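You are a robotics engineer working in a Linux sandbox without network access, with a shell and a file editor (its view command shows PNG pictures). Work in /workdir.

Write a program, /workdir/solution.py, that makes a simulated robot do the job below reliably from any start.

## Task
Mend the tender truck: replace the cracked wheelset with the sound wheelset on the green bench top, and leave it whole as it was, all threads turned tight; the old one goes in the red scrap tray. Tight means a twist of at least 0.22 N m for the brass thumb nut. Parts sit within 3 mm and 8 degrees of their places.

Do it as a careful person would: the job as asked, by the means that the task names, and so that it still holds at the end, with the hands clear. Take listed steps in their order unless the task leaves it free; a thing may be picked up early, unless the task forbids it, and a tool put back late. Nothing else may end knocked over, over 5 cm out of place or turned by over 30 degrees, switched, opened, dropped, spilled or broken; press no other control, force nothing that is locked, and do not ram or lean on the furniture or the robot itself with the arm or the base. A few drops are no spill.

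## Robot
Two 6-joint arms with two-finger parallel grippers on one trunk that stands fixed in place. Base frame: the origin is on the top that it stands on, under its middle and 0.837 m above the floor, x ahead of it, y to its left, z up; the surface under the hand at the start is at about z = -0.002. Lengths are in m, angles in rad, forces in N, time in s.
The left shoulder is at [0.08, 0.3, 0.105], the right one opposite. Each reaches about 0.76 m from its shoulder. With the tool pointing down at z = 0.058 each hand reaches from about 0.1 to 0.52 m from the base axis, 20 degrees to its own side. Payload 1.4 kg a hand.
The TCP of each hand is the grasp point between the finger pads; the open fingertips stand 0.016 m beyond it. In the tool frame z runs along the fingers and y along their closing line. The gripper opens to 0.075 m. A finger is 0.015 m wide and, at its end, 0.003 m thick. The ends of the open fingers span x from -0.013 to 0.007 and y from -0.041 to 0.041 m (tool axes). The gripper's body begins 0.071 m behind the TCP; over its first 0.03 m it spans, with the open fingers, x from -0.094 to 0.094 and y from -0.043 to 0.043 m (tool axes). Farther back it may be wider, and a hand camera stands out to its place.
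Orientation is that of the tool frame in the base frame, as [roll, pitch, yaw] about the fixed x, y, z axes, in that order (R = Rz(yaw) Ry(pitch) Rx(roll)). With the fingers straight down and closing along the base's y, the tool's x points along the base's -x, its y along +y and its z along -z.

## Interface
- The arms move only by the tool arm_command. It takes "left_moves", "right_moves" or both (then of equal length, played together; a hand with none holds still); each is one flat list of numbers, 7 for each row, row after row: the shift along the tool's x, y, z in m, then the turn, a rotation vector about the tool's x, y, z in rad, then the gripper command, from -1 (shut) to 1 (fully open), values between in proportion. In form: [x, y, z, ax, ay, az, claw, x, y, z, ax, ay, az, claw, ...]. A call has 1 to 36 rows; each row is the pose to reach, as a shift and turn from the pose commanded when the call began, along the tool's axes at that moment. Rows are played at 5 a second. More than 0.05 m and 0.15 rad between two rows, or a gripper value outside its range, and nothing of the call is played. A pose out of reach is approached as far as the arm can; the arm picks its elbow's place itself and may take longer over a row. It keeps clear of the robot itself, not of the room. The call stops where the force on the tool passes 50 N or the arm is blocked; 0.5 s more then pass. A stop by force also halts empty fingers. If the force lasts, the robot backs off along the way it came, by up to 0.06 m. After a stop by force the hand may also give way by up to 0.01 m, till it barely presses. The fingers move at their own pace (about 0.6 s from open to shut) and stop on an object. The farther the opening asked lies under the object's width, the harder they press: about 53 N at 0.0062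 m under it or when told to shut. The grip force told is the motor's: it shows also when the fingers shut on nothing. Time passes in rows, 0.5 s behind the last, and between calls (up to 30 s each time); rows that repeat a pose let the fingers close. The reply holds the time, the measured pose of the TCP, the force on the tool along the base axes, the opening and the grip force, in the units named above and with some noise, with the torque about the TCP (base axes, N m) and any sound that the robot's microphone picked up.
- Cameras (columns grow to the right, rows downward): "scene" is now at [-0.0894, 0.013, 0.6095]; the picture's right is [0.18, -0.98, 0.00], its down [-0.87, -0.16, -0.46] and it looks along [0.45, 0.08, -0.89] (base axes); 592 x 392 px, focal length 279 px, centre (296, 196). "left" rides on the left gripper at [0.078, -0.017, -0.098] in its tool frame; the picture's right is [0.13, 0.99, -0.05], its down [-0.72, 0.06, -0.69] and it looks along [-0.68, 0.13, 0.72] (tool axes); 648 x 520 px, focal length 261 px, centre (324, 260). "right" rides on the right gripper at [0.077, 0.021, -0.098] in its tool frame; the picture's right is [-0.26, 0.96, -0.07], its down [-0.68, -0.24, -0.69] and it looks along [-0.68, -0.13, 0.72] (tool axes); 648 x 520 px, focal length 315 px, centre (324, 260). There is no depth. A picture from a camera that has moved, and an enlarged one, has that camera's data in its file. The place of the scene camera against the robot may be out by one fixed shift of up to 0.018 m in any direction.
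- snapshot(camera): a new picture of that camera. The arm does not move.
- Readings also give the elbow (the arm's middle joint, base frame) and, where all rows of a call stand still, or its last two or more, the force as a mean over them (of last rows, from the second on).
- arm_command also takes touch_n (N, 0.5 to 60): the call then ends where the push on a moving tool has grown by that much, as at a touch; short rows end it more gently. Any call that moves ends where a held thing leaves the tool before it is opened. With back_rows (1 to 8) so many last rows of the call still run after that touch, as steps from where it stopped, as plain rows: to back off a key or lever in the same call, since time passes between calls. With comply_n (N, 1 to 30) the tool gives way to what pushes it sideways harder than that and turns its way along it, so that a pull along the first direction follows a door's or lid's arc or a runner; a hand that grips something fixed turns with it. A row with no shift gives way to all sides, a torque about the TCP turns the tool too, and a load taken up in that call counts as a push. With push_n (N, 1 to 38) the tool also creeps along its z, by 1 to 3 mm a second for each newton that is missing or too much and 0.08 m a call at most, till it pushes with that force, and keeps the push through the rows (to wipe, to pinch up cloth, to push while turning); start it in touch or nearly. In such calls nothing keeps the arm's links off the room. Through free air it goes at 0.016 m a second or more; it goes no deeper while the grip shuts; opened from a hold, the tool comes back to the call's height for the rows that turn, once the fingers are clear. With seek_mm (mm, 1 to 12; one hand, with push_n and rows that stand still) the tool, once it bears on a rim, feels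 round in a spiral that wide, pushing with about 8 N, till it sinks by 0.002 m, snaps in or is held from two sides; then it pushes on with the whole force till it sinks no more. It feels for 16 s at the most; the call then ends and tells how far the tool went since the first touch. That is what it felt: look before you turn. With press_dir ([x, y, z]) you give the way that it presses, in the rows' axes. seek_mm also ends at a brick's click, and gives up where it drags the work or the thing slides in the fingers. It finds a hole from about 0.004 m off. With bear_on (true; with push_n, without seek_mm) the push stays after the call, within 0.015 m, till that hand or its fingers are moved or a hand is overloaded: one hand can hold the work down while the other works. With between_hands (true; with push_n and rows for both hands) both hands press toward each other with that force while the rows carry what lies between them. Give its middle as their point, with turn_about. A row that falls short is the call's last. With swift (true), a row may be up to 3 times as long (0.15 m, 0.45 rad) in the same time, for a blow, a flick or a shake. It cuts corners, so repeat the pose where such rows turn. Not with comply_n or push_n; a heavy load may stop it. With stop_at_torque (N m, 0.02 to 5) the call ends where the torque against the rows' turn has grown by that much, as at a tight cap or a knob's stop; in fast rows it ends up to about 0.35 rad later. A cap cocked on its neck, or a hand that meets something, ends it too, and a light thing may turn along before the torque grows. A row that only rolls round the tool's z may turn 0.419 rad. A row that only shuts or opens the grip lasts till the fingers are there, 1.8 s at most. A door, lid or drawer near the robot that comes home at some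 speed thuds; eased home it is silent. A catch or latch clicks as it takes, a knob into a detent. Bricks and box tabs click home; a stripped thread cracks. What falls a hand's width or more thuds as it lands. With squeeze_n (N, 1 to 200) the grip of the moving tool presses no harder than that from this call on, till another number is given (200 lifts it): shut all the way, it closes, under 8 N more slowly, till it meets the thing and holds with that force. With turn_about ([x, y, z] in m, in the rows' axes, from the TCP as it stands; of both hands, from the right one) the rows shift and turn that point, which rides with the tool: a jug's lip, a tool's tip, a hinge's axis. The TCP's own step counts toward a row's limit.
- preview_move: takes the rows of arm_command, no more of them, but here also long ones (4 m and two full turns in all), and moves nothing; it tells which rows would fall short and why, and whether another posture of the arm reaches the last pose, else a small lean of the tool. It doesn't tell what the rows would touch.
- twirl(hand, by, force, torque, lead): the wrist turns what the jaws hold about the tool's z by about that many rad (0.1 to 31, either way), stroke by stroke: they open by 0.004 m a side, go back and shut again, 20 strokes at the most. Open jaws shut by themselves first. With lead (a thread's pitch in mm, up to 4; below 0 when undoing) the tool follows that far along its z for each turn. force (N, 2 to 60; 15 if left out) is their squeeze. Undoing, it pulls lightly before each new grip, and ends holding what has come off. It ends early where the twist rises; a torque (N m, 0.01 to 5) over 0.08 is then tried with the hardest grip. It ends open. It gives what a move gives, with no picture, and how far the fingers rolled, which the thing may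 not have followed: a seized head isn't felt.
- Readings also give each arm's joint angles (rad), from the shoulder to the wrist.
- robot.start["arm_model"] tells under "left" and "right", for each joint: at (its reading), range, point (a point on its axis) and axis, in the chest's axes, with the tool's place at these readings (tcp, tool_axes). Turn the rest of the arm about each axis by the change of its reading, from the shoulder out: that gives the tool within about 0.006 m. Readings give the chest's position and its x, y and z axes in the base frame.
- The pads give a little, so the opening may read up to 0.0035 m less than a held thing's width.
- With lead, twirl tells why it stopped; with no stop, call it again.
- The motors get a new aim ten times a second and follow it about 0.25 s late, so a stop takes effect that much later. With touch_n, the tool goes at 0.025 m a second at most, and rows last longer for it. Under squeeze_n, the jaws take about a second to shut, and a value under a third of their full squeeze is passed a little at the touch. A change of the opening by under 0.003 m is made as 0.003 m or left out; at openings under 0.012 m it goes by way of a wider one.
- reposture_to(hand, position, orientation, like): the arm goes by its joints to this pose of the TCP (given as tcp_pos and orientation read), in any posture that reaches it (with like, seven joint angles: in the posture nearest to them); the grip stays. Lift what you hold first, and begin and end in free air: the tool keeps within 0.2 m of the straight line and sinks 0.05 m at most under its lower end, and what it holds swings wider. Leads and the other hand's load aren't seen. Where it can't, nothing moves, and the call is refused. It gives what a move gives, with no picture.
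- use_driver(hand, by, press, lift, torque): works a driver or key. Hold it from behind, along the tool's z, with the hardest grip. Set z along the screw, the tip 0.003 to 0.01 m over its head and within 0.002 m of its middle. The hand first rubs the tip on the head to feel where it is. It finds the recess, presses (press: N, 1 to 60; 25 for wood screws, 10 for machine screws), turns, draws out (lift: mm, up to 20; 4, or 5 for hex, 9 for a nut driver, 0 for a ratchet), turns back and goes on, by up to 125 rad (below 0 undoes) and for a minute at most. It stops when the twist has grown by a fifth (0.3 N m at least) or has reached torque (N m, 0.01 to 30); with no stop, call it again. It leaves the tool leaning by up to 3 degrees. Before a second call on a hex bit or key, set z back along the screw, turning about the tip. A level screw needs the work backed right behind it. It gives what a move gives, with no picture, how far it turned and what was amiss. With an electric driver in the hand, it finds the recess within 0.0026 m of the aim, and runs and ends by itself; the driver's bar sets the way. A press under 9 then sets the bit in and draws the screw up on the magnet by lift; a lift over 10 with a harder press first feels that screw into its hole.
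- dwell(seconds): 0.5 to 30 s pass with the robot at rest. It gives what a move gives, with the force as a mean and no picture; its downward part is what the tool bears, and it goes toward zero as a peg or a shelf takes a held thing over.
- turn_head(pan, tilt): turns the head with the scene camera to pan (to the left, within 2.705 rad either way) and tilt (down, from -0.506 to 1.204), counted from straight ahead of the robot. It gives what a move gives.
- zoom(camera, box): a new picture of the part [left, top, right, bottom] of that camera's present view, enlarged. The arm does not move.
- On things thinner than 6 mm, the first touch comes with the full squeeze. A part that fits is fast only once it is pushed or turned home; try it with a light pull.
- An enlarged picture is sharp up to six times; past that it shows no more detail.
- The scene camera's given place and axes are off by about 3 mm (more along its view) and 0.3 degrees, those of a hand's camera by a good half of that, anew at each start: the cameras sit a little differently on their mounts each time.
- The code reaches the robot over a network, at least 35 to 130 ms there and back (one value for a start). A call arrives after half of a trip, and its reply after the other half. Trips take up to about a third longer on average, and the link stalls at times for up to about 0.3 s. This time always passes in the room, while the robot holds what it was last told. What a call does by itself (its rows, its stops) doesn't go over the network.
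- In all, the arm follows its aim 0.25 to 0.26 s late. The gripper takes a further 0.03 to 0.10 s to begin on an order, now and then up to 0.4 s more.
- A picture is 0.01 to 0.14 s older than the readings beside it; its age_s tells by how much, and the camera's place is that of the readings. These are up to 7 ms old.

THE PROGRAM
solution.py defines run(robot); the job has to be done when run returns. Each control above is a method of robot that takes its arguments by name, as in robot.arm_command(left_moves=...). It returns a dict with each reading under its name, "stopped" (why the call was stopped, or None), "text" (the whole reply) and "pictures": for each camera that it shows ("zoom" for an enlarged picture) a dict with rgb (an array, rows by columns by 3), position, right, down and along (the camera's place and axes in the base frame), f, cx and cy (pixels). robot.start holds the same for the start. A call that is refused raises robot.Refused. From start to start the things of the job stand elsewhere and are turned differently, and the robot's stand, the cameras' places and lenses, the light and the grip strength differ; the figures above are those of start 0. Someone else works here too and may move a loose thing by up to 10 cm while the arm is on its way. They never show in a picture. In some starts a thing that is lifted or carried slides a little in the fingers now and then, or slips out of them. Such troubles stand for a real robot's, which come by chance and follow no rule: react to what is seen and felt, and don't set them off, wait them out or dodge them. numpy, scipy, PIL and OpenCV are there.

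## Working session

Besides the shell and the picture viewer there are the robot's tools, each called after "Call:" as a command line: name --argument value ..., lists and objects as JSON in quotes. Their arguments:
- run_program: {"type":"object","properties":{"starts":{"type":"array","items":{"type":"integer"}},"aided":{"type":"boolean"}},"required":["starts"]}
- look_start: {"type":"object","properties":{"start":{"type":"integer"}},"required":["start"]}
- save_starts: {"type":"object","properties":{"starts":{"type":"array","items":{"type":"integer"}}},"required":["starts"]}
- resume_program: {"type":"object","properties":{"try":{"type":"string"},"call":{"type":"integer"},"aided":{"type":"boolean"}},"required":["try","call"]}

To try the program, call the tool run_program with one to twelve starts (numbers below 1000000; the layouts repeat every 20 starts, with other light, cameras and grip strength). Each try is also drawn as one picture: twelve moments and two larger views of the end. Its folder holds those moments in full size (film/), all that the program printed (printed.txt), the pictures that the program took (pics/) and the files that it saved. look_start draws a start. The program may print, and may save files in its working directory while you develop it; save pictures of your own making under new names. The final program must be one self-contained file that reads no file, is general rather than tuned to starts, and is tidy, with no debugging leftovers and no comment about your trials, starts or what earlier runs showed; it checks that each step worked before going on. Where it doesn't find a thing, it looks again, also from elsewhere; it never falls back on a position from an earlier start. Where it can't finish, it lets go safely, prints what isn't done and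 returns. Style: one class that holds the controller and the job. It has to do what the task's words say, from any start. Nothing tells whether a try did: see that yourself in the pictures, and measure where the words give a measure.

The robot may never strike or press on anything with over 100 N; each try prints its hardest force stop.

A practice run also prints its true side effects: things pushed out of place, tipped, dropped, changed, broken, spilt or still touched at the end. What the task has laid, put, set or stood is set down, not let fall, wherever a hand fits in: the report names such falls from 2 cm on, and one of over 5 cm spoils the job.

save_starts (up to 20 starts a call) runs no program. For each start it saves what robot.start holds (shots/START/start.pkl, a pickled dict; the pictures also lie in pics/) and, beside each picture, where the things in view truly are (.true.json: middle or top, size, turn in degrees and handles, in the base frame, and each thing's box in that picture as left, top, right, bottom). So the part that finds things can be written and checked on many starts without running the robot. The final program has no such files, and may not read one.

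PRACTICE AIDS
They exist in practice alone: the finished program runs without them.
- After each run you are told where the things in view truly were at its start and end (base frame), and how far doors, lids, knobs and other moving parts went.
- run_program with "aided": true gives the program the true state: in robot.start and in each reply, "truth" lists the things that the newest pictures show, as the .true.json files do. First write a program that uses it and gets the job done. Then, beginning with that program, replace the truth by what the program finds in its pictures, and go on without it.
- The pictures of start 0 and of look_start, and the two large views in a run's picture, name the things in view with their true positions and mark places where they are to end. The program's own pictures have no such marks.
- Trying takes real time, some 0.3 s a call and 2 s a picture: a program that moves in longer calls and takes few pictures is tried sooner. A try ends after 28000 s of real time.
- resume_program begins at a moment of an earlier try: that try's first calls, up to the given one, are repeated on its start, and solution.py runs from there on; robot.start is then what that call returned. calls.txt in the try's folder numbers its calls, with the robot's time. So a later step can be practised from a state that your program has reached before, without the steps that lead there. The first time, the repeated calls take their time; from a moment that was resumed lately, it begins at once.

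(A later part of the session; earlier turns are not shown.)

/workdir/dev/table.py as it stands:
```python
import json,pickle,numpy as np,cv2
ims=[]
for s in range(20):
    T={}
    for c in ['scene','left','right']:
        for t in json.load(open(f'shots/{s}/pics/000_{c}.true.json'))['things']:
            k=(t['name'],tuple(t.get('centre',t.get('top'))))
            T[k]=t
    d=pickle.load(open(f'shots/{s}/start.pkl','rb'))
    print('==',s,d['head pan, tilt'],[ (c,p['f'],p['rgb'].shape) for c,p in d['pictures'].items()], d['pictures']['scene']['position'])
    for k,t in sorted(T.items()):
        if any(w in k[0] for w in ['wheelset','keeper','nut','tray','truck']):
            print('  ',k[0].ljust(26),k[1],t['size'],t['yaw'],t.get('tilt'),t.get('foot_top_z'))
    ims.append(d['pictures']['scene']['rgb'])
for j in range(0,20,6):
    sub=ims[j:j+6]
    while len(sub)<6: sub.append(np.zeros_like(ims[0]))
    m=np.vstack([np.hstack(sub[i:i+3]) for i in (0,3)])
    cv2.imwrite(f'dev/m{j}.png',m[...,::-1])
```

View /workdir/dev/m0.png

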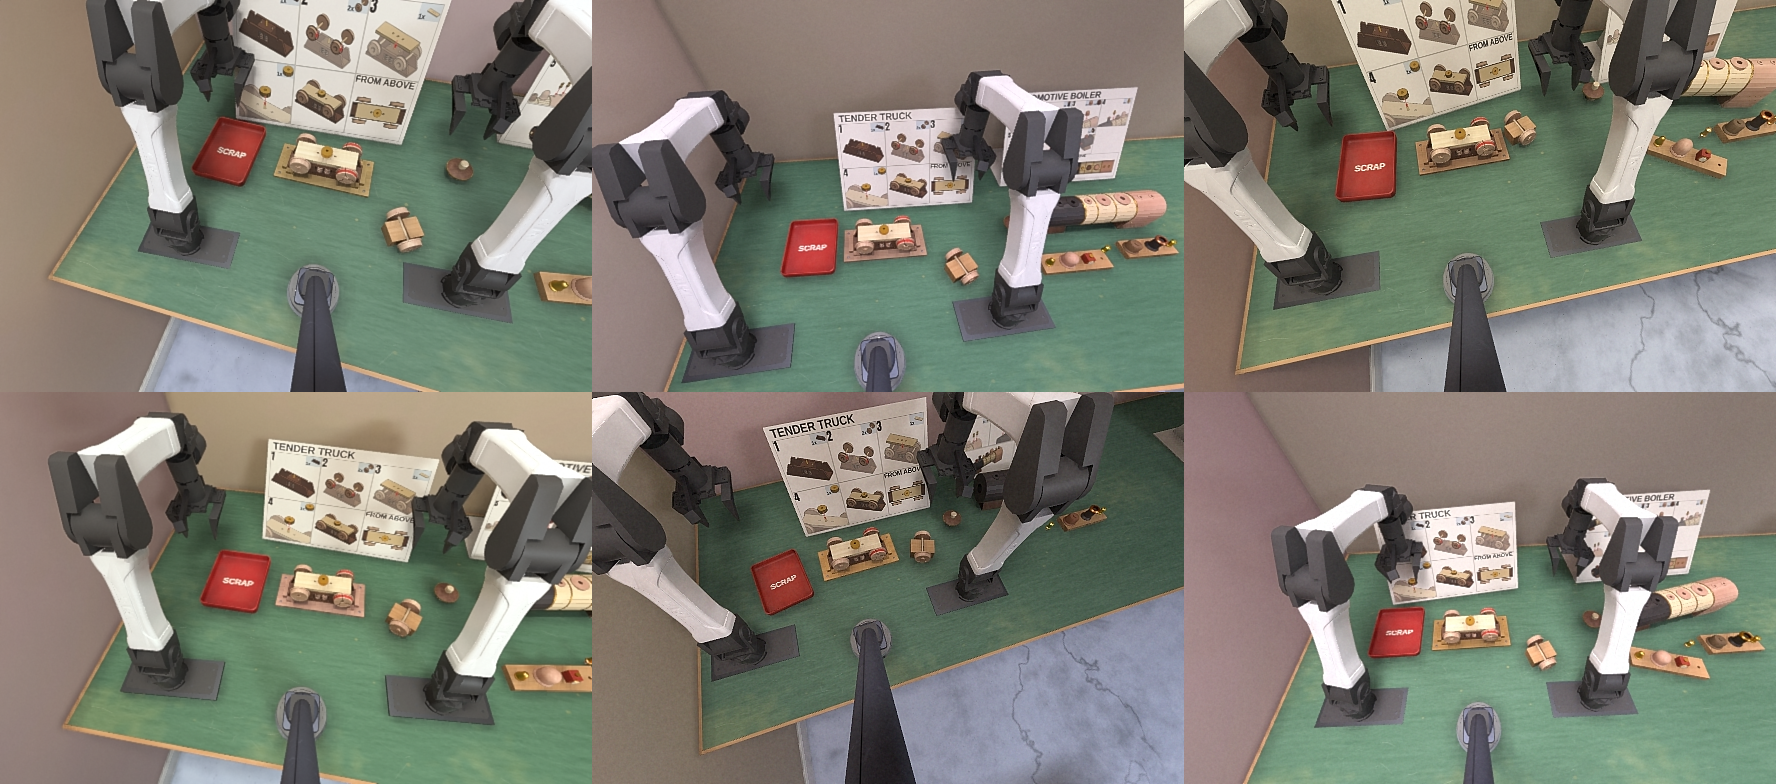

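```bash
cd /workdir; cat > solution.py <<'E'
import numpy as np, pickle
def proj(p,X):
    d=np.array(X)-p['position']
    z=d@p['along']
    return p['cx']+p['f']*(d@p['right'])/z, p['cy']+p['f']*(d@p['down'])/z
def run(robot):
    s=robot.start
    print(s.keys()); print(s.get('truth'))
    print([a for a in dir(robot)])
    r=robot.turn_head(pan=0.0,tilt=0.9)
    print(r['text'], r['pictures'].keys())
    r=robot.snapshot(camera='scene')
    print(r['text'])
    p=r['pictures']['scene']
    th=r['truth'] if isinstance(r['truth'],list) else r['truth']['things']
    for t in th:
        if t['name'] in('walnut tender truck','notched wheelset holder','tender truck leaflet','cracked wheelset'):
            u,v=proj(p,t['centre'])
            w={'walnut tender truck':55,'notched wheelset holder':45,'tender truck leaflet':130,'cracked wheelset':36}[t['name']]
            z=robot.zoom(camera='scene',box=[int(u-w),int(v-w*2/3),int(u+w),int(v+w*2/3)])
            q=z['pictures']['zoom']
            print(z['text'],{k:(v.shape if k=='rgb' else v) for k,v in q.items()})
            if t['name']=='tender truck leaflet':
                for du in (-65,0,65):
                    for dv in (-35,35):
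                        z=robot.zoom(camera='scene',box=[int(u+du-48),int(v+dv-40),int(u+du+48),int(v+dv+40)])
E
```

```text
(no output)
```

Call:
run_program --starts '[0]' --aided true

```text
start 0: the program ran to its end; ended at 3 s after 12 calls; force stops 0; side effects: none; picture: runs/003_start0/film.png
truly, at the start (base frame, m): sound wheelset middle [0.315, 0.077, 0.052], turned -94.0 degrees; sound wheelset middle [0.167, -0.179, 0.029], turned -68.0 degrees; maple keeper plate middle [0.311, 0.019, 0.063], turned -94.0 degrees; brass thumb nut middle [0.311, 0.019, 0.075], turned -94.0 degrees; cracked wheelset middle [0.307, -0.039, 0.052], turned -94.0 degrees; red scrap tray top [0.318, 0.274, 0.002], turned -96.0 degrees; round smokebox front middle [0.36, -0.318, 0.024], turned -81.0 degrees; red scrap tray middle [0.318, 0.274, 0.012], turned -96.0 degrees; tender truck leaflet middle [0.534, 0.057, 0.16], turned -91.0 degrees; notched wheelset holder middle [0.167, -0.179, 0.016], turned -68.0 degrees; walnut tender truck middle [0.311, 0.019, 0.042], turned -94.0 degrees; brass bell middle [0.102, -0.492, 0.028], turned -85.0 degrees; tall oak dome middle [0.107, -0.549, 0.033], turned -85.0 degrees; banded locomotive boiler middle [0.327, -0.677, 0.061], turned -115.0 degrees; long dowel-hole holder middle [0.11, -0.575, 0.008], turned -85.0 degrees; locomotive boiler leaflet middle [0.57, -0.686, 0.16], turned -94.0 degrees
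truly, at the end (base frame, m): sound wheelset middle [0.315, 0.077, 0.052], turned -94.0 degrees; sound wheelset middle [0.167, -0.179, 0.029], turned -68.0 degrees; maple keeper plate middle [0.311, 0.019, 0.063], turned -94.0 degrees; brass thumb nut middle [0.311, 0.019, 0.075], turned -94.0 degrees; cracked wheelset middle [0.307, -0.039, 0.052], turned -94.0 degrees; red scrap tray top [0.318, 0.274, 0.002], turned -96.0 degrees; round smokebox front middle [0.36, -0.318, 0.024], turned -81.0 degrees; red scrap tray middle [0.318, 0.274, 0.012], turned -96.0 degrees; tender truck leaflet middle [0.534, 0.057, 0.16], turned -91.0 degrees; notched wheelset holder middle [0.167, -0.179, 0.016], turned -68.0 degrees; walnut tender truck middle [0.311, 0.019, 0.042], turned -94.0 degrees; brass bell middle [0.102, -0.492, 0.028], turned -85.0 degrees; tall oak dome middle [0.107, -0.549, 0.033], turned -85.0 degrees; banded locomotive boiler middle [0.327, -0.677, 0.061], turned -115.0 degrees; long dowel-hole holder middle [0.11, -0.575, 0.008], turned -85.0 degrees; locomotive boiler leaflet middle [0.57, -0.686, 0.16], turned -94.0 degrees
s__', '__copy__', '__deepcopy__', '__delattr__', '__dict__', '__dir__', '__doc__', '__eq__', '__firstlineno__', '__format__', '__ge__', '__getattr__', '__getattribute__', '__getstate__', '__gt__', '__hash__', '__init__', '__init_subclass__', '__le__', '__lt__', '__module__', '__ne__', '__new__', '__reduce__', '__reduce_ex__', '__repr__', '__setattr__', '__sizeof__', '__static_attributes__', '__str__', '__subclasshook__', '__weakref__', '_answer', '_n', 'start']
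time: 1.2
left_tcp_pos: [0.3967, 0.2966, 0.1166]
left_orientation: [-3.138, -0.014, -3.141]
left_ft_force: [1.2, -0.7, -0.5]
left_ft_torque: [-0.01, -0.02, -0.02]
left_finger_gap: 0.0751
left_gripper_force: 0.2
left_joint angles: [0.007, 0.44, 0.0, 1.323, 1.395, 1.567, 0.007]
left_elbow: [0.1919, 0.299, 0.3441]
right_tcp_pos: [0.3956, -0.2962, 0.1218]
right_orientation: [3.136, -0.029, -3.142]
right_ft_force: [0.4, -0.4, 0.0]
right_ft_torque: [0.01, 0.01, -0.01]
right_finger_gap: 0.0751
right_gripper_force: 0.0
right_joint angles: [0.007, 0.452, 0.0, 1.286, 1.433, 1.566, 0.007]
right_elbow: [0.195, -0.2991, 0.343]
chest position: [0.0001, 0.0002, 0.105]
chest axes: [[1.0, 0.0, 0.0], [0.0, 1.0, 0.0], [0.0, 0.0, 1.0]]
head pan, tilt: [0.002, 0.901] dict_keys([])
taken
8.17 times; it has an f, cx and cy of its own {'position': array([-7.330e-02,  1.000e-04,  6.249e-01]), 'right': array([ 0.0015, -1.    ,  0.    ]), 'down': array([-0.7834, -0.0012, -0.6216]), 'along': array([ 0.6216,  0.001 , -0.7834]), 'f': 2275.2, 'cx': 165.3, 'cy': 8.2, 'age_s': 0.03, 'rgb': (392, 592, 3)}
2.27 times; it has an f, cx and cy of its own {'position': array([-7.330e-02,  1.000e-04,  6.249e-01]), 'right': array([ 0.0015, -1.    ,  0.    ]), 'down': array([-0.7834, -0.0012, -0.6216]), 'along': array([ 0.6216,  0.001 , -0.7834]), 'f': 631.3, 'cx': 345.8, 'cy': 355.7, 'age_s': 0.046, 'rgb': (392, 592, 3)}
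6.53 times; it has an f, cx and cy of its own {'position': array([-7.330e-02,  1.000e-04,  6.249e-01]), 'right': array([ 0.0015, -1.    ,  0.    ]), 'down': array([-0.7834, -0.0012, -0.6216]), 'along': array([ 0.6216,  0.001 , -0.7834]), 'f': 1820.2, 'cx': -220.1, 'cy': -352.8, 'age_s': 0.037, 'rgb': (392, 592, 3)}
5.30 times; it has an f, cx and cy of its own {'position': array([-7.330e-02,  1.000e-04,  6.249e-01]), 'right': array([ 0.0015, -1.    ,  0.    ]), 'down': array([-0.7834, -0.0012, -0.6216]), 'along': array([ 0.6216,  0.001 , -0.7834]), 'f': 1475.8, 'cx': 338.4, 'cy': 68.9, 'age_s': 0.033, 'rgb': (392, 592, 3)}
```

```bash
cd /workdir; ls -R runs/003_start0 | head -60; cat runs/003_start0/calls.txt; cat > dev/mont.py <<'E'
import sys,cv2,numpy as np
# usage: mont.py out cols scale files...
out,cols,sc=sys.argv[1],int(sys.argv[2]),float(sys.argv[3])
ims=[cv2.imread(f) for f in sys.argv[4:]]
H=max(i.shape[0] for i in ims);W=max(i.shape[1] for i in ims)
L=[]
for f,i in zip(sys.argv[4:],ims):
    c=np.zeros((H,W,3),np.uint8);c[:i.shape[0],:i.shape[1]]=i
    c=cv2.resize(c,None,fx=sc,fy=sc,interpolation=cv2.INTER_AREA if sc<1 else cv2.INTER_CUBIC)
    p=f.split('/');cv2.putText(c,(p[1] if len(p)>2 else '')+' '+p[-1][:-4],(3,12),0,0.42,(0,255,255),1)
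    L.append(c)
while len(L)%cols:L.append(np.zeros_like(L[0]))
cv2.imwrite(out,np.vstack([np.hstack(L[i:i+cols]) for i in range(0,len(L),cols)]))
E
python3 dev/mont.py dev/a.png 3 1 runs/003_start0/pics/*zoom*.png
```

```text
runs/003_start0:
calls.txt
film
film.png
pics
printed.txt
solution.py

runs/003_start0/film:
00_0s.png
01_0s.png
02_0s.png
03_1s.png
04_1s.png
05_1s.png
06_1s.png
07_1s.png
08_1s.png
09_3s.png
10_3s.png
11_3s.png

runs/003_start0/pics:
000_left.json
000_left.png
000_right.json
000_right.png
000_scene.json
000_scene.png
002_scene.json
002_scene.png
003_zoom.json
003_zoom.png
004_zoom.json
004_zoom.png
005_zoom.json
005_zoom.png
006_zoom.json
006_zoom.png
007_zoom.json
007_zoom.png
008_zoom.json
008_zoom.png
009_zoom.json
009_zoom.png
010_zoom.json
010_zoom.png
011_zoom.json
011_zoom.png
012_zoom.json
012_zoom.png
1 1.2 s turn_head
2 1.4 s snapshot
3 1.5 s zoom
4 1.6 s zoom
5 1.8 s zoom
6 1.9 s zoom
7 2.0 s zoom
8 2.2 s zoom
9 2.3 s zoom
10 2.5 s zoom
11 2.6 s zoom
12 2.7 s zoom
```

View /workdir/dev/a.png

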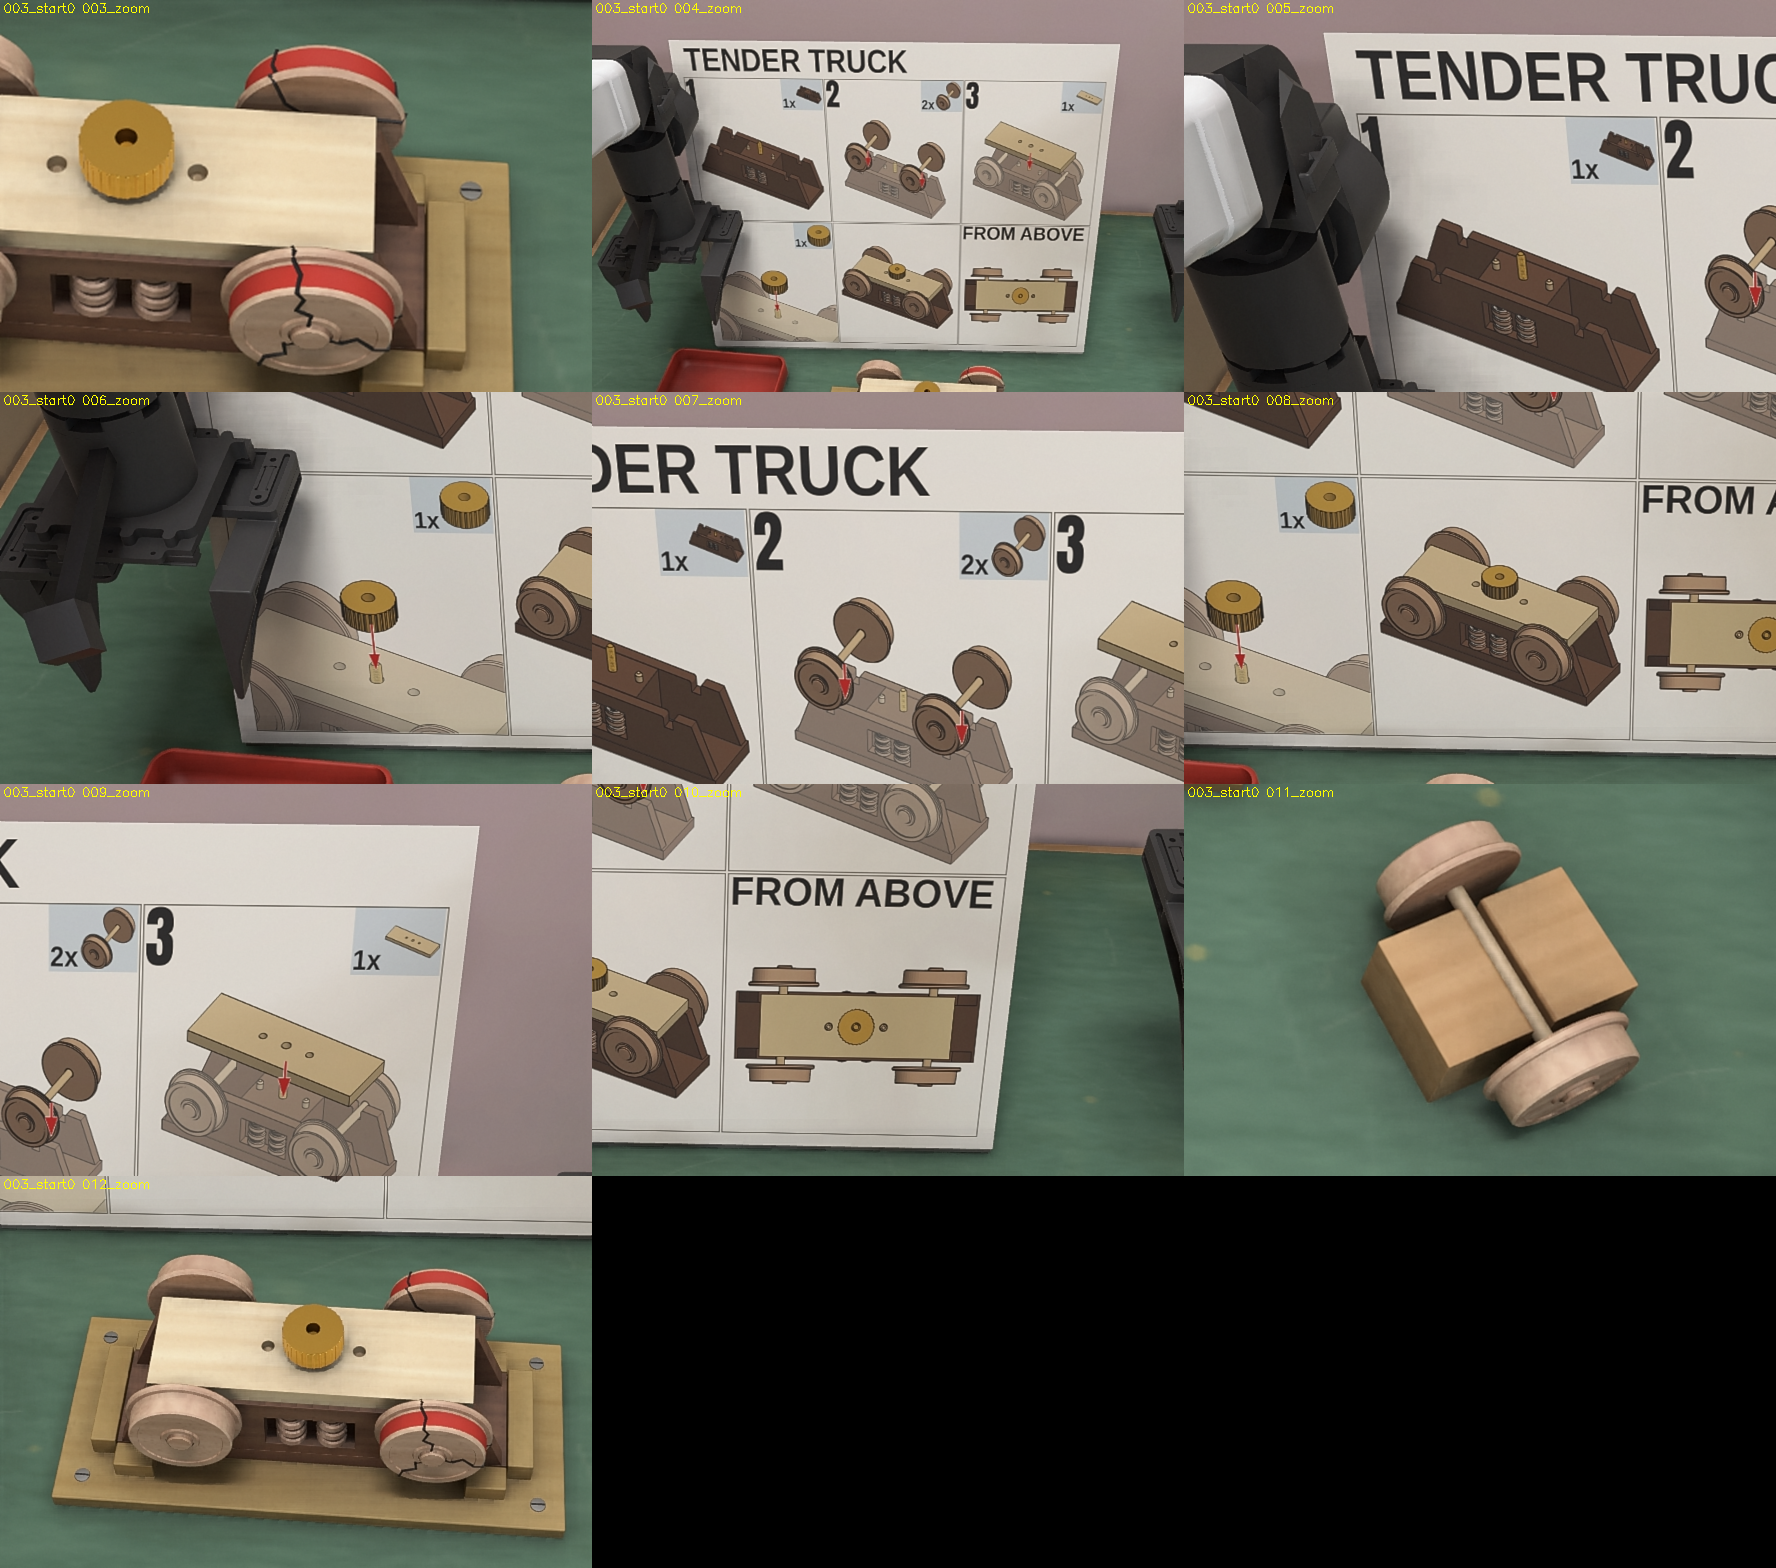

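```bash
cd /workdir; cat > dev/base0.py <<'E'
import numpy as np, pickle, time
from scipy.spatial.transform import Rotation as Rot
def down(fwd_deg, tilt=0.0):
    a=np.radians(fwd_deg)
    R=np.array([[-np.cos(a),-np.sin(a),0],[-np.sin(a),np.cos(a),0],[0,0,-1.]]).T
    return R@Rot.from_rotvec([0,-np.radians(tilt),0]).as_matrix()
class C:
    def __init__(s,robot):
        s.r=robot; s.last=robot.start; s.log=[]
        s.cmd={h:s.pose(h) for h in('left','right')}
        s.claw={h:1.0 for h in s.cmd}
    def pose(s,h):
        return np.array(s.last[h+'_tcp_pos']),Rot.from_euler('xyz',s.last[h+'_orientation']).as_matrix()
    def call(s,name,h=None,**k):
        t=time.time()
        r=getattr(s.r,name)(**k)
        if 'left_tcp_pos' in r: s.last=r
        s.log.append((name,k,r,{a:(b[0].copy(),b[1].copy()) for a,b in s.cmd.items()}))
        extra=[l for l in r['text'].split('\n') if not l.startswith(('left_','right_','chest','head','time'))]
        if h:
            p,R=s.pose(h)
            print(len(s.log),name,'t',r.get('time'),'rt %.1f'%(time.time()-t),'p',np.round(p*1e3,1),'e',np.round((p-s.cmd[h][0])*1e3,1),np.round(Rot.from_matrix(R@s.cmd[h][1].T).as_rotvec(degrees=True),1),'F',r.get(h+'_ft_force'),r.get(h+'_ft_torque'),'gap',r.get(h+'_finger_gap'),r.get(h+'_gripper_force'),r['stopped'],list(r['pictures']),extra)
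        else: print(len(s.log),name,'rt %.1f'%(time.time()-t),extra)
        return r
    def go(s,h,p,R=None,claw=None,step=0.03,hold=0,**k):
        p0,R0=s.cmd[h]
        R=R0 if R is None else R
        if claw is not None: s.claw[h]=claw
        d=R0.T@(np.array(p)-p0); w=Rot.from_matrix(R0.T@R).as_rotvec()
        n=int(max(1,np.ceil(np.linalg.norm(d)/step),np.ceil(np.linalg.norm(w)/0.12)))
        rows=[]
        for i in list(range(1,n+1))+[n]*hold: rows+=[*(d*i/n),*(w*i/n),s.claw[h]]
        s.cmd[h]=(np.array(p,float),R)
        return s.call('arm_command',h,**{h+'_moves':[float(x) for x in rows]},**k)
    def rel(s,h,d,**k): return s.go(h,s.cmd[h][0]+np.array(d),**k)
    def repost(s,h,p,R):
        s.cmd[h]=(np.array(p,float),R)
        return s.call('reposture_to',h,hand=h,position=[float(x) for x in p],orientation=[float(x) for x in Rot.from_matrix(R).as_euler('xyz')])
    def snap(s,c): return s.call('snapshot',camera=c)['pictures'][c]
    def zoom_at(s,p,c,X,w):
        d=np.array(X)-p['position']; z=d@p['along']
        u,v=p['cx']+p['f']*(d@p['right'])/z, p['cy']+p['f']*(d@p['down'])/z
        w=w/2*p['f']/z; a=p['cy']/p['cx']
        return s.call('zoom',camera=c,box=[int(u-w),int(v-w*a),int(u+w),int(v+w*a)])['pictures']['zoom']
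    def thing(s,name,r=None):
        r=r or s.r.start
        return [t for t in r['truth'] if t['name']==name]
    def save(s): pickle.dump(s.log,open('log.pkl','wb'))
E
cat dev/base0.py > solution.py; cat >> solution.py <<'E'
def run(robot):
    c=C(robot); h='right'
    nut=np.array(c.thing('brass thumb nut')[0]['centre'])
    print(robot.preview_move(right_moves=[0,0,-0.05,0,0,0,1])['text'])
    print(robot.preview_move(right_moves=[-0.3,0,-0.05,0,0,0,1])['text'])
    c.call('turn_head',pan=0.0,tilt=1.0)
    sc=c.snap('scene')
    c.rel(h,[0,0,0])
    c.rel(h,[-0.05,0,0.05])
    c.repost(h,[0.3,-0.2,0.16],down(45))
    c.rel(h,[0,0,0],hold=3)
    c.go(h,nut+[0,-0.06,0.08],down(86)); c.snap(h); c.zoom_at(sc,'scene',nut+[0,0,0.03],0.3)
    c.go(h,nut+[0,0,0.08],down(86)); c.snap(h); c.zoom_at(sc,'scene',nut+[0,0,0.03],0.3)
    c.go(h,nut+[0,0,0.05]); c.snap(h); c.zoom_at(sc,'scene',nut+[0,0,0.03],0.3); c.snap('scene')
    for ax in range(3):
        for sg in (1,1,1,1,1,-1,-1,-1,-1,-1):
            d=np.zeros(3); d[ax]=sg*0.001
            c.rel(h,d)
    c.rel(h,[0,0,0],claw=0.0); c.snap(h); c.zoom_at(sc,'scene',nut+[0,0,0.03],0.3)
    c.rel(h,[0,0,0],claw=-1.0); c.snap(h); c.zoom_at(sc,'scene',nut+[0,0,0.03],0.3)
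    c.save()
E
```

```text
(no output)
```

Call:
run_program --starts '[0]' --aided true

```text
start 0: the program ran to its end; ended at 39 s after 54 calls; force stops 0; side effects: none; picture: runs/004_start0/film.png
truly, at the start (base frame, m): sound wheelset middle [0.315, 0.077, 0.052], turned -94.0 degrees; sound wheelset middle [0.167, -0.179, 0.029], turned -68.0 degrees; maple keeper plate middle [0.311, 0.019, 0.063], turned -94.0 degrees; brass thumb nut middle [0.311, 0.019, 0.075], turned -94.0 degrees; cracked wheelset middle [0.307, -0.039, 0.052], turned -94.0 degrees; red scrap tray top [0.318, 0.274, 0.002], turned -96.0 degrees; round smokebox front middle [0.36, -0.318, 0.024], turned -81.0 degrees; red scrap tray middle [0.318, 0.274, 0.012], turned -96.0 degrees; tender truck leaflet middle [0.534, 0.057, 0.16], turned -91.0 degrees; notched wheelset holder middle [0.167, -0.179, 0.016], turned -68.0 degrees; walnut tender truck middle [0.311, 0.019, 0.042], turned -94.0 degrees; brass bell middle [0.102, -0.492, 0.028], turned -85.0 degrees; tall oak dome middle [0.107, -0.549, 0.033], turned -85.0 degrees; banded locomotive boiler middle [0.327, -0.677, 0.061], turned -115.0 degrees; long dowel-hole holder middle [0.11, -0.575, 0.008], turned -85.0 degrees; locomotive boiler leaflet middle [0.57, -0.686, 0.16], turned -94.0 degrees
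truly, at the end (base frame, m): sound wheelset middle [0.315, 0.077, 0.052], turned -94.0 degrees; sound wheelset middle [0.167, -0.179, 0.029], turned -68.0 degrees; maple keeper plate middle [0.311, 0.019, 0.063], turned -94.0 degrees; brass thumb nut middle [0.311, 0.019, 0.075], turned -94.0 degrees; cracked wheelset middle [0.307, -0.039, 0.052], turned -94.0 degrees; red scrap tray top [0.318, 0.274, 0.002], turned -96.0 degrees; walnut tender truck middle [0.311, 0.019, 0.042], turned -94.0 degrees; red scrap tray middle [0.318, 0.274, 0.012], turned -96.0 degrees; notched wheelset holder middle [0.167, -0.179, 0.016], turned -68.0 degrees; tender truck leaflet middle [0.534, 0.057, 0.16], turned -91.0 degrees; round smokebox front middle [0.36, -0.318, 0.024], turned -81.0 degrees
.0, 0.0] gap 0.0751 0.1 None [] ["right joints allow a turn about the tool's z of: [2.793, -1.396]"]
39 arm_command t 30.2 rt 0.3 p [308.8 -49.  122.7] e [ -2.2 -68.   -5.3] [ 0.2  0.  -4.6] F [0.1, 0.6, 0.2] [0.03, 0.01, -0.01] gap 0.0751 0.0 None [] ["right joints allow a turn about the tool's z of: [2.793, -1.396]"]
40 arm_command t 31.1 rt 0.3 p [309.2 -48.6 124.8] e [ -1.8 -67.6  -4.2] [ 0.3 -0.1 -4.6] F [-1.1, 0.2, -0.5] [0.01, 0.02, 0.0] gap 0.0751 0.1 None [] ["right joints allow a turn about the tool's z of: [2.793, -1.396]"]
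41 arm_command t 31.9 rt 0.4 p [309.  -48.6 125.4] e [ -2.  -67.6  -4.6] [ 0.3 -0.1 -4.6] F [-0.7, -0.7, -0.7] [-0.02, 0.03, -0.01] gap 0.0751 0.1 None [] ["right joints allow a turn about the tool's z of: [2.793, -1.396]"]
42 arm_command t 32.8 rt 0.3 p [309.5 -49.  125.4] e [ -1.5 -68.   -3.6] [ 0.3 -0.1 -4.7] F [-2.3, -2.1, -1.9] [-0.01, 0.01, -0.01] gap 0.0751 0.0 None [] ["right joints allow a turn about the tool's z of: [2.793, -1.396]"]
43 arm_command t 33.6 rt 0.3 p [309.1 -48.3 125.1] e [ -1.9 -67.3  -2.9] [ 0.3 -0.1 -4.6] F [0.3, 0.8, -0.3] [-0.01, -0.02, -0.01] gap 0.0751 0.1 None [] ["right joints allow a turn about the tool's z of: [2.793, -1.396]"]
44 arm_command t 34.4 rt 0.3 p [308.8 -48.9 123.6] e [ -2.2 -67.9  -3.4] [ 0.2 -0.  -4.6] F [-2.0, -2.0, -2.1] [0.03, 0.0, -0.02] gap 0.0751 0.1 None [] ["right joints allow a turn about the tool's z of: [2.793, -1.396]"]
45 arm_command t 35.3 rt 0.3 p [309.1 -48.3 123.2] e [ -1.9 -67.3  -2.8] [ 0.3 -0.1 -4.6] F [2.3, 3.6, 2.2] [-0.06, 0.04, 0.02] gap 0.0751 0.1 None [] ["right joints allow a turn about the tool's z of: [2.793, -1.396]"]
46 arm_command t 36.2 rt 0.3 p [308.9 -48.  122.9] e [ -2.1 -67.   -2.1] [ 0.3 -0.1 -4.5] F [-0.2, 0.4, 0.8] [0.02, 0.01, 0.02] gap 0.0751 0.1 None [] ["right joints allow a turn about the tool's z of: [2.793, -1.396]"]
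47 arm_command t 37.2 rt 0.5 p [308.5 -48.7 121.5] e [ -2.5 -67.7  -3.5] [ 0.2 -0.3 -4.5] F [1.6, 1.6, 0.7] [-0.02, 0.03, 0.01] gap 0.038 0.0 None [] ["right joints allow a turn about the tool's z of: [2.793, -1.396]"]
48 snapshot rt 0.5 ['taken']
49 zoom rt 0.4 ['4.55 times; it has an f, cx and cy of its own']
50 arm_command t 38.7 rt 0.5 p [308.6 -48.8 121.4] e [ -2.4 -67.8  -3.6] [ 0.3 -0.1 -4.6] F [0.7, 2.2, -0.1] [-0.02, 0.04, 0.01] gap 0.0 40.9 None [] ["right joints allow a turn about the tool's z of: [2.793, -1.396]"]
51 snapshot rt 0.5 ['taken']
52 zoom rt 0.3 ['4.55 times; it has an f, cx and cy of its own']
```

```bash
cd /workdir; sed -e 's/"right joints allow[^"]*"//' runs/004_start0/printed.txt | cut -c1-420 | head -42; python3 dev/mont.py dev/a.png 3 0.8 $(ls runs/004_start0/pics/*right.png | sed -n '2p;4p;6p') $(ls runs/004_start0/pics/*zoom.png| sed -n '1p;3p;5p')
```

```text
right hand would fall short: row 1 (row 1: joint 4 at its end (1 is at the shoulder); short by 0.026 m and 0.0 rad; no clear posture reaches the last pose from here; it does with the tool turned by [0.192, -0.192, 0.0] rad about the base axes)
right hand would fall short: row 1 (row 1: joint 4 at its end (1 is at the shoulder); short by 0.27 m and 0.0 rad; no clear posture reaches the last pose from here)
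1 turn_head rt 0.5 []
2 snapshot rt 0.5 ['taken']
3 arm_command t 2.5 rt 0.3 p [ 395.6 -296.2  121.8] e [0. 0. 0.] [0. 0. 0.] F [0.3, 0.2, 0.7] [0.01, 0.01, 0.0] gap 0.0751 0.0 None [] []
4 arm_command t 3.7 rt 0.5 p [ 355.4 -296.3  161.6] e [  9.8  -0.1 -10.2] [-0.1 -0.3  0.1] F [2.1, 0.9, 1.0] [0.02, -0.07, -0.03] gap 0.0751 0.1 None [] ['right hand out of reach, approached as far as the arm can: row 3 (row 3: joint 4 at its end (1 is at the shoulder); short by 0.011 m and 0.0 rad)', ]
5 reposture_to t 4.8 rt 0.5 p [ 301.5 -198.7  159.7] e [ 1.5  1.3 -0.3] [ 0.3  0.  -0.8] F [3.1, 1.2, 0.9] [0.08, 0.01, -0.05] gap 0.0751 0.0 None [] []
6 arm_command t 6.3 rt 0.5 p [ 300.9 -198.1  159.5] e [ 0.9  1.9 -0.5] [ 0.3  0.1 -0.7] F [1.7, 0.1, 1.0] [0.03, -0.03, -0.08] gap 0.0751 0.0 None [] []
7 arm_command t 8.1 rt 0.7 p [309.9 -60.4 154.3] e [ -1.1 -19.4  -0.7] [ 0.4 -0.3 -5. ] F [-4.1, -3.9, -3.2] [0.03, -0.03, -0.03] gap 0.0751 0.0 None [] ['right hand out of reach, approached as far as the arm can: row 6 (row 6: joint 4 at its end (1 is at the shoulder); short by 0.018 m and 0.087 rad)', ]
8 snapshot rt 0.8 ['taken']
9 zoom rt 0.4 ['4.55 times; it has an f, cx and cy of its own']
10 arm_command t 9.2 rt 0.3 p [310.7 -51.3 152.5] e [ -0.3 -70.3  -2.5] [ 0.4 -0.2 -4.6] F [-2.6, -1.4, -1.2] [0.02, -0.03, 0.03] gap 0.0751 0.2 None [] ['right hand out of reach, approached as far as the arm can: row 1 (row 1: joint 4 at its end (1 is at the shoulder); short by 0.02 m and 0.0 rad)', ]
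11 snapshot rt 0.7 ['taken']
12 zoom rt 0.5 ['4.55 times; it has an f, cx and cy of its own']
13 arm_command t 10.4 rt 0.3 p [311.  -50.1 120.2] e [  0.  -69.1  -4.8] [ 0.1 -0.  -4.6] F [4.2, 4.4, 1.7] [-0.02, 0.02, 0.04] gap 0.0751 0.1 None [] []
14 snapshot rt 0.6 ['taken']
15 zoom rt 0.4 ['4.55 times; it has an f, cx and cy of its own']
16 snapshot rt 0.4 ['taken']
17 arm_command t 11.6 rt 0.3 p [311.2 -50.4 119.9] e [ -0.8 -69.4  -5.1] [ 0.1 -0.  -4.6] F [1.2, 0.6, 1.3] [0.02, -0.03, -0.02] gap 0.0751 0.0 None [] []
18 arm_command t 12.5 rt 0.3 p [311.3 -50.4 119.9] e [ -1.7 -69.4  -5.1] [ 0.   0.1 -4.7] F [-0.9, -0.5, -1.4] [0.03, 0.01, -0.02] gap 0.0751 0.0 None [] []
19 arm_command t 13.3 rt 0.3 p [312.5 -50.3 120.9] e [ -1.5 -69.3  -4.1] [ 0.2 -0.1 -4.7] F [-3.4, -4.1, -1.9] [0.01, 0.01, -0.05] gap 0.0751 0.0 None [] []
20 arm_command t 14.2 rt 0.4 p [312.8 -49.7 121.7] e [ -2.2 -68.7  -3.3] [ 0.4 -0.2 -4.7] F [-1.4, -1.1, -0.7] [0.03, 0.01, -0.02] gap 0.0751 0.1 None [] []
21 arm_command t 15.0 rt 0.3 p [313.9 -49.6 122.8] e [ -2.1 -68.6  -2.2] [ 0.5 -0.4 -4.6] F [-1.5, -0.6, -1.1] [0.05, -0.03, -0.03] gap 0.0751 0.0 None [] []
22 arm_command t 15.9 rt 0.3 p [313.6 -49.4 122.9] e [ -1.4 -68.4  -2.1] [ 0.5 -0.4 -4.6] F [-0.3, -1.4, -0.3] [0.03, 0.0, -0.02] gap 0.0751 0.0 None [] []
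23 arm_command t 16.7 rt 0.4 p [313.1 -48.9 122.9] e [ -0.9 -67.9  -2.1] [ 0.5 -0.4 -4.5] F [0.3, -0.4, 0.8] [-0.01, -0.03, 0.03] gap 0.0751 0.0 None [] []
24 arm_command t 17.6 rt 0.3 p [312.9 -49.1 122.6] e [ -0.1 -68.1  -2.4] [ 0.5 -0.3 -4.5] F [1.1, 1.9, 0.2] [0.04, 0.01, 0.05] gap 0.0751 0.1 None [] []
25 arm_command t 18.4 rt 0.3 p [311.9 -49.2 121.9] e [ -0.1 -68.2  -3.1] [ 0.4 -0.2 -4.5] F [0.2, 1.3, 0.9] [0.05, 0.04, 0.0] gap 0.0751 0.1 None [] []
26 arm_command t 19.2 rt 0.3 p [311.4 -49.2 121.9] e [  0.4 -68.2  -3.1] [ 0.3 -0.1 -4.5] F [2.1, 1.7, 1.6] [0.02, -0.02, 0.01] gap 0.0751 0.1 None [] []
27 arm_command t 20.1 rt 0.3 p [310.3 -49.5 121.6] e [ -0.7 -69.5  -3.4] [ 0.2 -0.1 -4.5] F [1.0, 0.0, 0.8] [-0.01, 0.0, 0.03] gap 0.0751 0.0 None [] []
28 arm_command t 20.9 rt 0.3 p [309.7 -48.7 121.7] e [ -1.3 -69.7  -3.3] [ 0.2 -0.1 -4.5] F [-0.2, -0.4, -0.4] [0.02, 0.0, 0.01] gap 0.0751 0.1 None [] []
29 arm_command t 21.8 rt 0.4 p [309.8 -47.  123.2] e [ -1.2 -69.   -1.8] [ 0.5 -0.3 -4.5] F [-1.9, -1.9, -1.0] [0.02, 0.0, 0.03] gap 0.0751 0.1 None [] []
30 arm_command t 22.6 rt 0.3 p [310.5 -46.3 122.8] e [ -0.5 -69.3  -2.2] [ 0.5 -0.3 -4.5] F [-0.5, -1.5, -0.1] [-0.02, -0.01, 0.03] gap 0.0751 0.1 None [] []
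31 arm_command t 23.5 rt 0.3 p [310.6 -45.5 123.1] e [ -0.4 -69.5  -1.9] [ 0.5 -0.3 -4.5] F [-0.7, -3.0, -0.4] [0.03, 0.03, 0.0] gap 0.0751 0.0 None [] []
32 arm_command t 24.3 rt 0.3 p [310.4 -45.2 123. ] e [ -0.6 -68.2  -2. ] [ 0.5 -0.3 -4.5] F [-1.3, -0.8, -0.7] [-0.01, 0.03, 0.06] gap 0.0751 0.2 None [] []
33 arm_command t 25.1 rt 0.3 p [309.8 -45.8 121.8] e [ -1.2 -67.8  -3.2] [ 0.4 -0.1 -4.6] F [0.4, 0.5, 0.3] [0.01, 0.05, -0.05] gap 0.0751 0.0 None [] []
34 arm_command t 26.0 rt 0.3 p [309.6 -46.5 121.2] e [ -1.4 -67.5  -3.8] [ 0.3 -0.1 -4.6] F [2.8, 3.1, 0.6] [-0.04, 0.04, 0.02] gap 0.0751 0.1 None [] []
35 arm_command t 26.8 rt 0.4 p [309.9 -47.2 120.9] e [ -1.1 -67.2  -4.1] [ 0.2 -0.1 -4.6] F [1.1, 1.4, 1.3] [-0.01, 0.02, -0.01] gap 0.0751 0.0 None [] []
36 arm_command t 27.7 rt 0.3 p [309.3 -48.5 121. ] e [ -1.7 -67.5  -4. ] [ 0.2 -0.1 -4.6] F [1.5, 1.1, 0.8] [-0.02, 0.03, -0.03] gap 0.0751 0.1 None [] []
37 arm_command t 28.5 rt 0.3 p [308.8 -48.8 121.5] e [ -2.2 -67.8  -4.5] [ 0.1  0.  -4.6] F [-3.9, -3.8, -2.2] [0.01, 0.0, -0.02] gap 0.0751 0.0 None [] []
38 arm_command t 29.4 rt 0.3 p [309.2 -48.6 122.4] e [ -1.8 -67.6  -4.6] [ 0.2 -0.1 -4.6] F [0.0, -0.7, -0.1] [0.0, 0.0, 0.0] gap 0.0751 0.1 None [] []
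39 arm_command t 30.2 rt 0.3 p [308.8 -49.  122.7] e [ -2.2 -68.   -5.3] [ 0.2  0.  -4.6] F [0.1, 0.6, 0.2] [0.03, 0.01, -0.01] gap 0.0751 0.0 None [] []
40 arm_command t 31.1 rt 0.3 p [309.2 -48.6 124.8] e [ -1.8 -67.6  -4.2] [ 0.3 -0.1 -4.6] F [-1.1, 0.2, -0.5] [0.01, 0.02, 0.0] gap 0.0751 0.1 None [] []
```

View /workdir/dev/a.png

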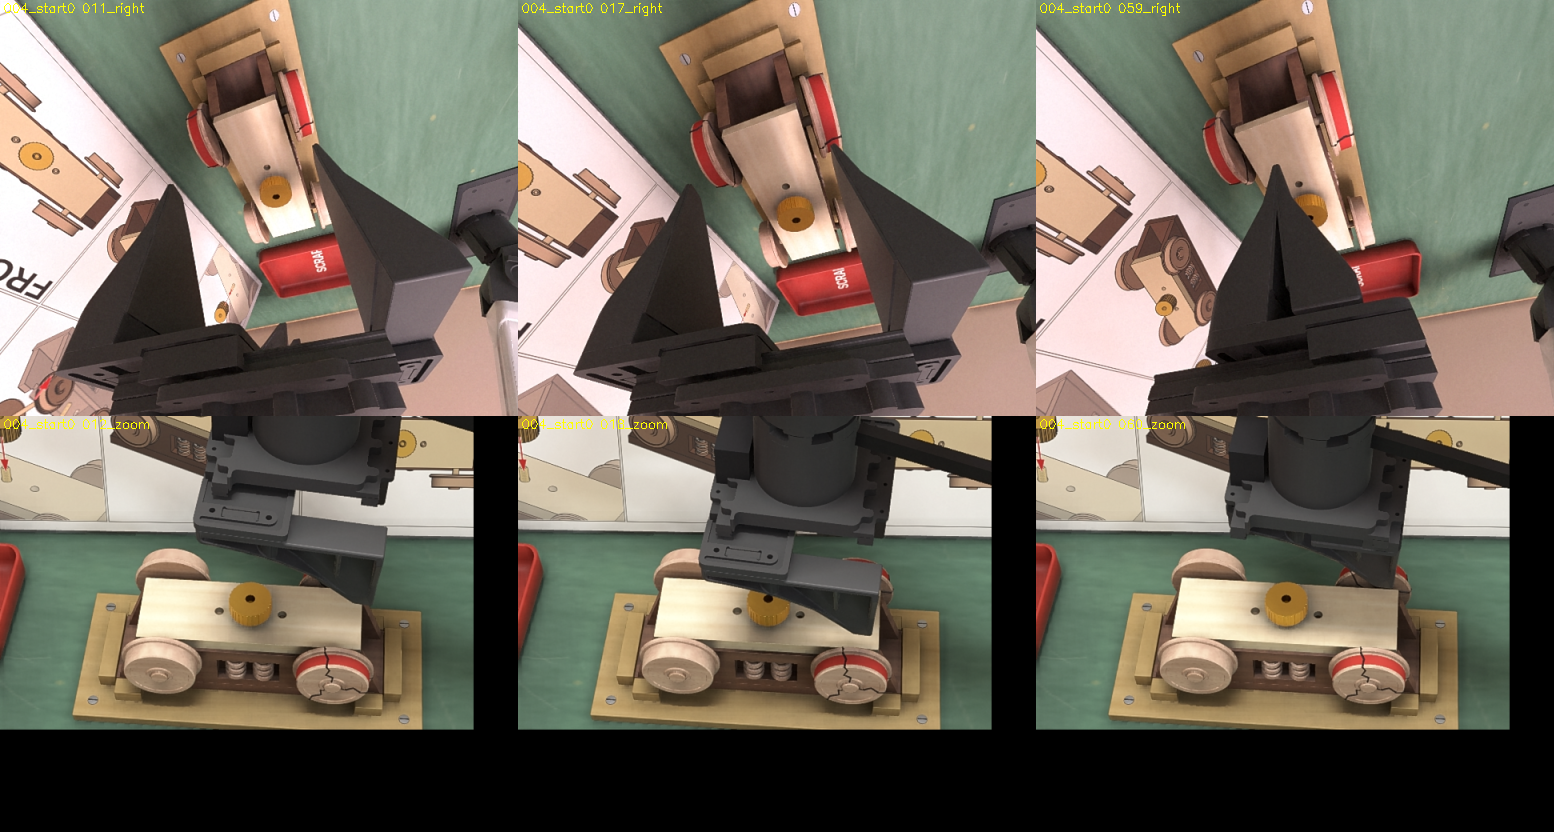

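```bash
cd /workdir
cat > dev/kin.py <<'E'
import numpy as np,pickle,json
from scipy.spatial.transform import Rotation as Rot
from base0 import down
class Kin:
    def __init__(s,m,chest):
        s.idx=[i for i,a in enumerate(m['axis']) if np.linalg.norm(a)>0.5]
        s.at=np.array(m['at'])[s.idx]; s.rng=np.array(m['range'])[s.idx]
        s.pt=np.array(m['point'])[s.idx]+chest; s.ax=np.array(m['axis'])[s.idx]; s.ax/=np.linalg.norm(s.ax,axis=1)[:,None]
        s.tcp=np.array(m['tcp'])+chest; s.R=Rot.from_matrix(np.array(m['tool_axes']).T).as_matrix()
    def fk(s,q):
        R=np.eye(3);t=np.zeros(3);P=[];A=[]
        Rs=Rot.from_rotvec(s.ax*(q-s.at)[:,None]).as_matrix()
        for i in range(6):
            P.append(R@s.pt[i]+t);A.append(R@s.ax[i])
            t=t+R@(s.pt[i]-Rs[i]@s.pt[i]);R=R@Rs[i]
        p=R@s.tcp+t;A=np.array(A)
        return p,R@s.R,np.vstack([np.cross(A,p-np.array(P)).T,A.T])
    def ik(s,p,R,q=None):
        q=s.at.copy() if q is None else q.copy()
        for it in range(80):
            a,B,J=s.fk(q)
            e=np.r_[p-a,0.3*Rot.from_matrix(R@B.T).as_rotvec()];J[3:]*=0.3
            if np.linalg.norm(e)<2e-4: return q
            d=J.T@np.linalg.solve(J@J.T+1e-5*np.eye(6),e); d*=min(1,0.4/abs(d).max())
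            q=np.clip(q+d,s.rng[:,0],s.rng[:,1])
        return None
def truth(s):
    T={}
    for c in ['scene','left','right']:
        for t in json.load(open(f'/workdir/shots/{s}/pics/000_{c}.true.json'))['things']:
            if 'centre' in t:
                n=t['name']
                if n=='sound wheelset' and t['centre'][2]<0.038:n='spare'
                T[n]=t
    return T
if __name__=='__main__':
    L=pickle.load(open('/workdir/runs/004_start0/log.pkl','rb'))
    for i in (3,6,9,12): print(L[i][2]['right_joint angles'])
    for s in range(20):
        d=pickle.load(open(f'/workdir/shots/{s}/start.pkl','rb'));T=truth(s)
        n=np.array(T['brass thumb nut']['centre']);out=f'{s:2d} {n}'
        for h in('left','right'):
            K=Kin(d['arm_model'][h],d['chest position'])
            v=n-K.pt[0];az=np.degrees(np.arctan2(v[1],v[0]))
            out+=f' | {h} d={np.hypot(*v[:2]):.3f} az={az:4.0f}'
            for f in (az,0,np.sign(az)*90,az-np.sign(az)*60,az-np.sign(az)*90,az-np.sign(az)*115):
                best=-9;q=None
                for dz in np.arange(-0.05,0.16,0.01):
                    q=K.ik(n+[0,0,dz],down(f),q)
                    if q is None:break
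                    best=dz*100
                out+=f' {best:3.0f}'
        print(out)
E
cd dev; python3 kin.py
```

```text
[0.009, 0.295, 0.0, 1.342, 1.527, 1.566, 0.007]
[0.834, 0.445, 0.0, 1.161, 1.529, 1.571, -0.579]
[0.848, 0.476, 0.0, 1.121, 1.538, 1.569, -0.572]
[0.85, 0.466, 0.0, 1.267, 1.407, 1.569, -0.571]
 0 [0.311 0.019 0.075] | left d=0.377 az= -48   5   6   6   6   8   8 | right d=0.406 az=  52   3   4   3   4   6   7
 1 [ 0.283 -0.043  0.067] | left d=0.409 az= -57   3   5   4   5   7   8 | right d=0.340 az=  49   8   9   9   9  10  10
 2 [ 0.334 -0.037  0.073] | left d=0.434 az= -51   0   1   1   2   4   5 | right d=0.380 az=  44   5   6   6   6   8   8
 3 [ 0.307 -0.033  0.066] | left d=0.415 az= -53   3   4   3   5   6   7 | right d=0.364 az=  47   7   8   7   8   9  10
 4 [ 0.254 -0.026  0.068] | left d=0.379 az= -59   6   7   6   7   8   9 | right d=0.336 az=  55   8   9   9   9  10  10
 5 [0.259 0.016 0.075] | left d=0.347 az= -55   7   8   7   8   9   9 | right d=0.373 az=  58   5   7   6   7   8   8
 6 [ 0.341 -0.028  0.067] | left d=0.432 az= -49   1   2   2   3   5   6 | right d=0.391 az=  44   5   6   6   6   8   9
 7 [0.253 0.007 0.064] | left d=0.351 az= -57   8   9   8   9  10  10 | right d=0.362 az=  58   7   8   7   8   9  10
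 8 [0.295 0.081 0.07 ] | left d=0.321 az= -43   9   9   9   9  10  10 | right d=0.448 az=  58  -2   1  -1   1   3   5
 9 [0.304 0.    0.072] | left d=0.387 az= -51   5   6   5   6   7   8 | right d=0.386 az=  51   5   6   5   6   7   8
10 [0.35  0.014 0.078] | left d=0.407 az= -45   2   3   3   4   6   7 | right d=0.428 az=  47   0   2   1   2   4   5
11 [ 0.275 -0.028  0.066] | left d=0.392 az= -57   5   6   5   6   8   9 | right d=0.347 az=  52   8   9   8   9  10  10
12 [0.315 0.018 0.07 ] | left d=0.380 az= -48   5   6   6   7   8   9 | right d=0.408 az=  51   3   4   4   5   6   7
13 [ 0.204 -0.09   0.075] | left d=0.416 az= -70   2   4   2   4   5   6 | right d=0.255 az=  56  10  10  10  10  10  10
14 [0.348 0.001 0.074] | left d=0.415 az= -46   2   3   3   4   5   7 | right d=0.417 az=  46   2   3   3   4   5   7
15 [0.247 0.022 0.064] | left d=0.335 az= -56   9   9   9   9  10  11 | right d=0.372 az=  60   6   8   7   8   9  10
16 [ 0.284 -0.046  0.072] | left d=0.412 az= -57   2   4   3   4   6   7 | right d=0.339 az=  49   8   8   8   9   9  10
17 [ 0.333 -0.093  0.071] | left d=0.479 az= -55  -9  -5  -9  -4   0   2 | right d=0.343 az=  37   8   8   8   8   9  10
18 [0.341 0.006 0.076] | left d=0.407 az= -46   2   4   4   4   6   7 | right d=0.416 az=  47   2   3   3   4   5   6
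19 [ 0.32  -0.061  0.066] | left d=0.445 az= -54  -1   1   0   2   4   5 | right d=0.353 az=  43   7   8   8   9   9  10
```

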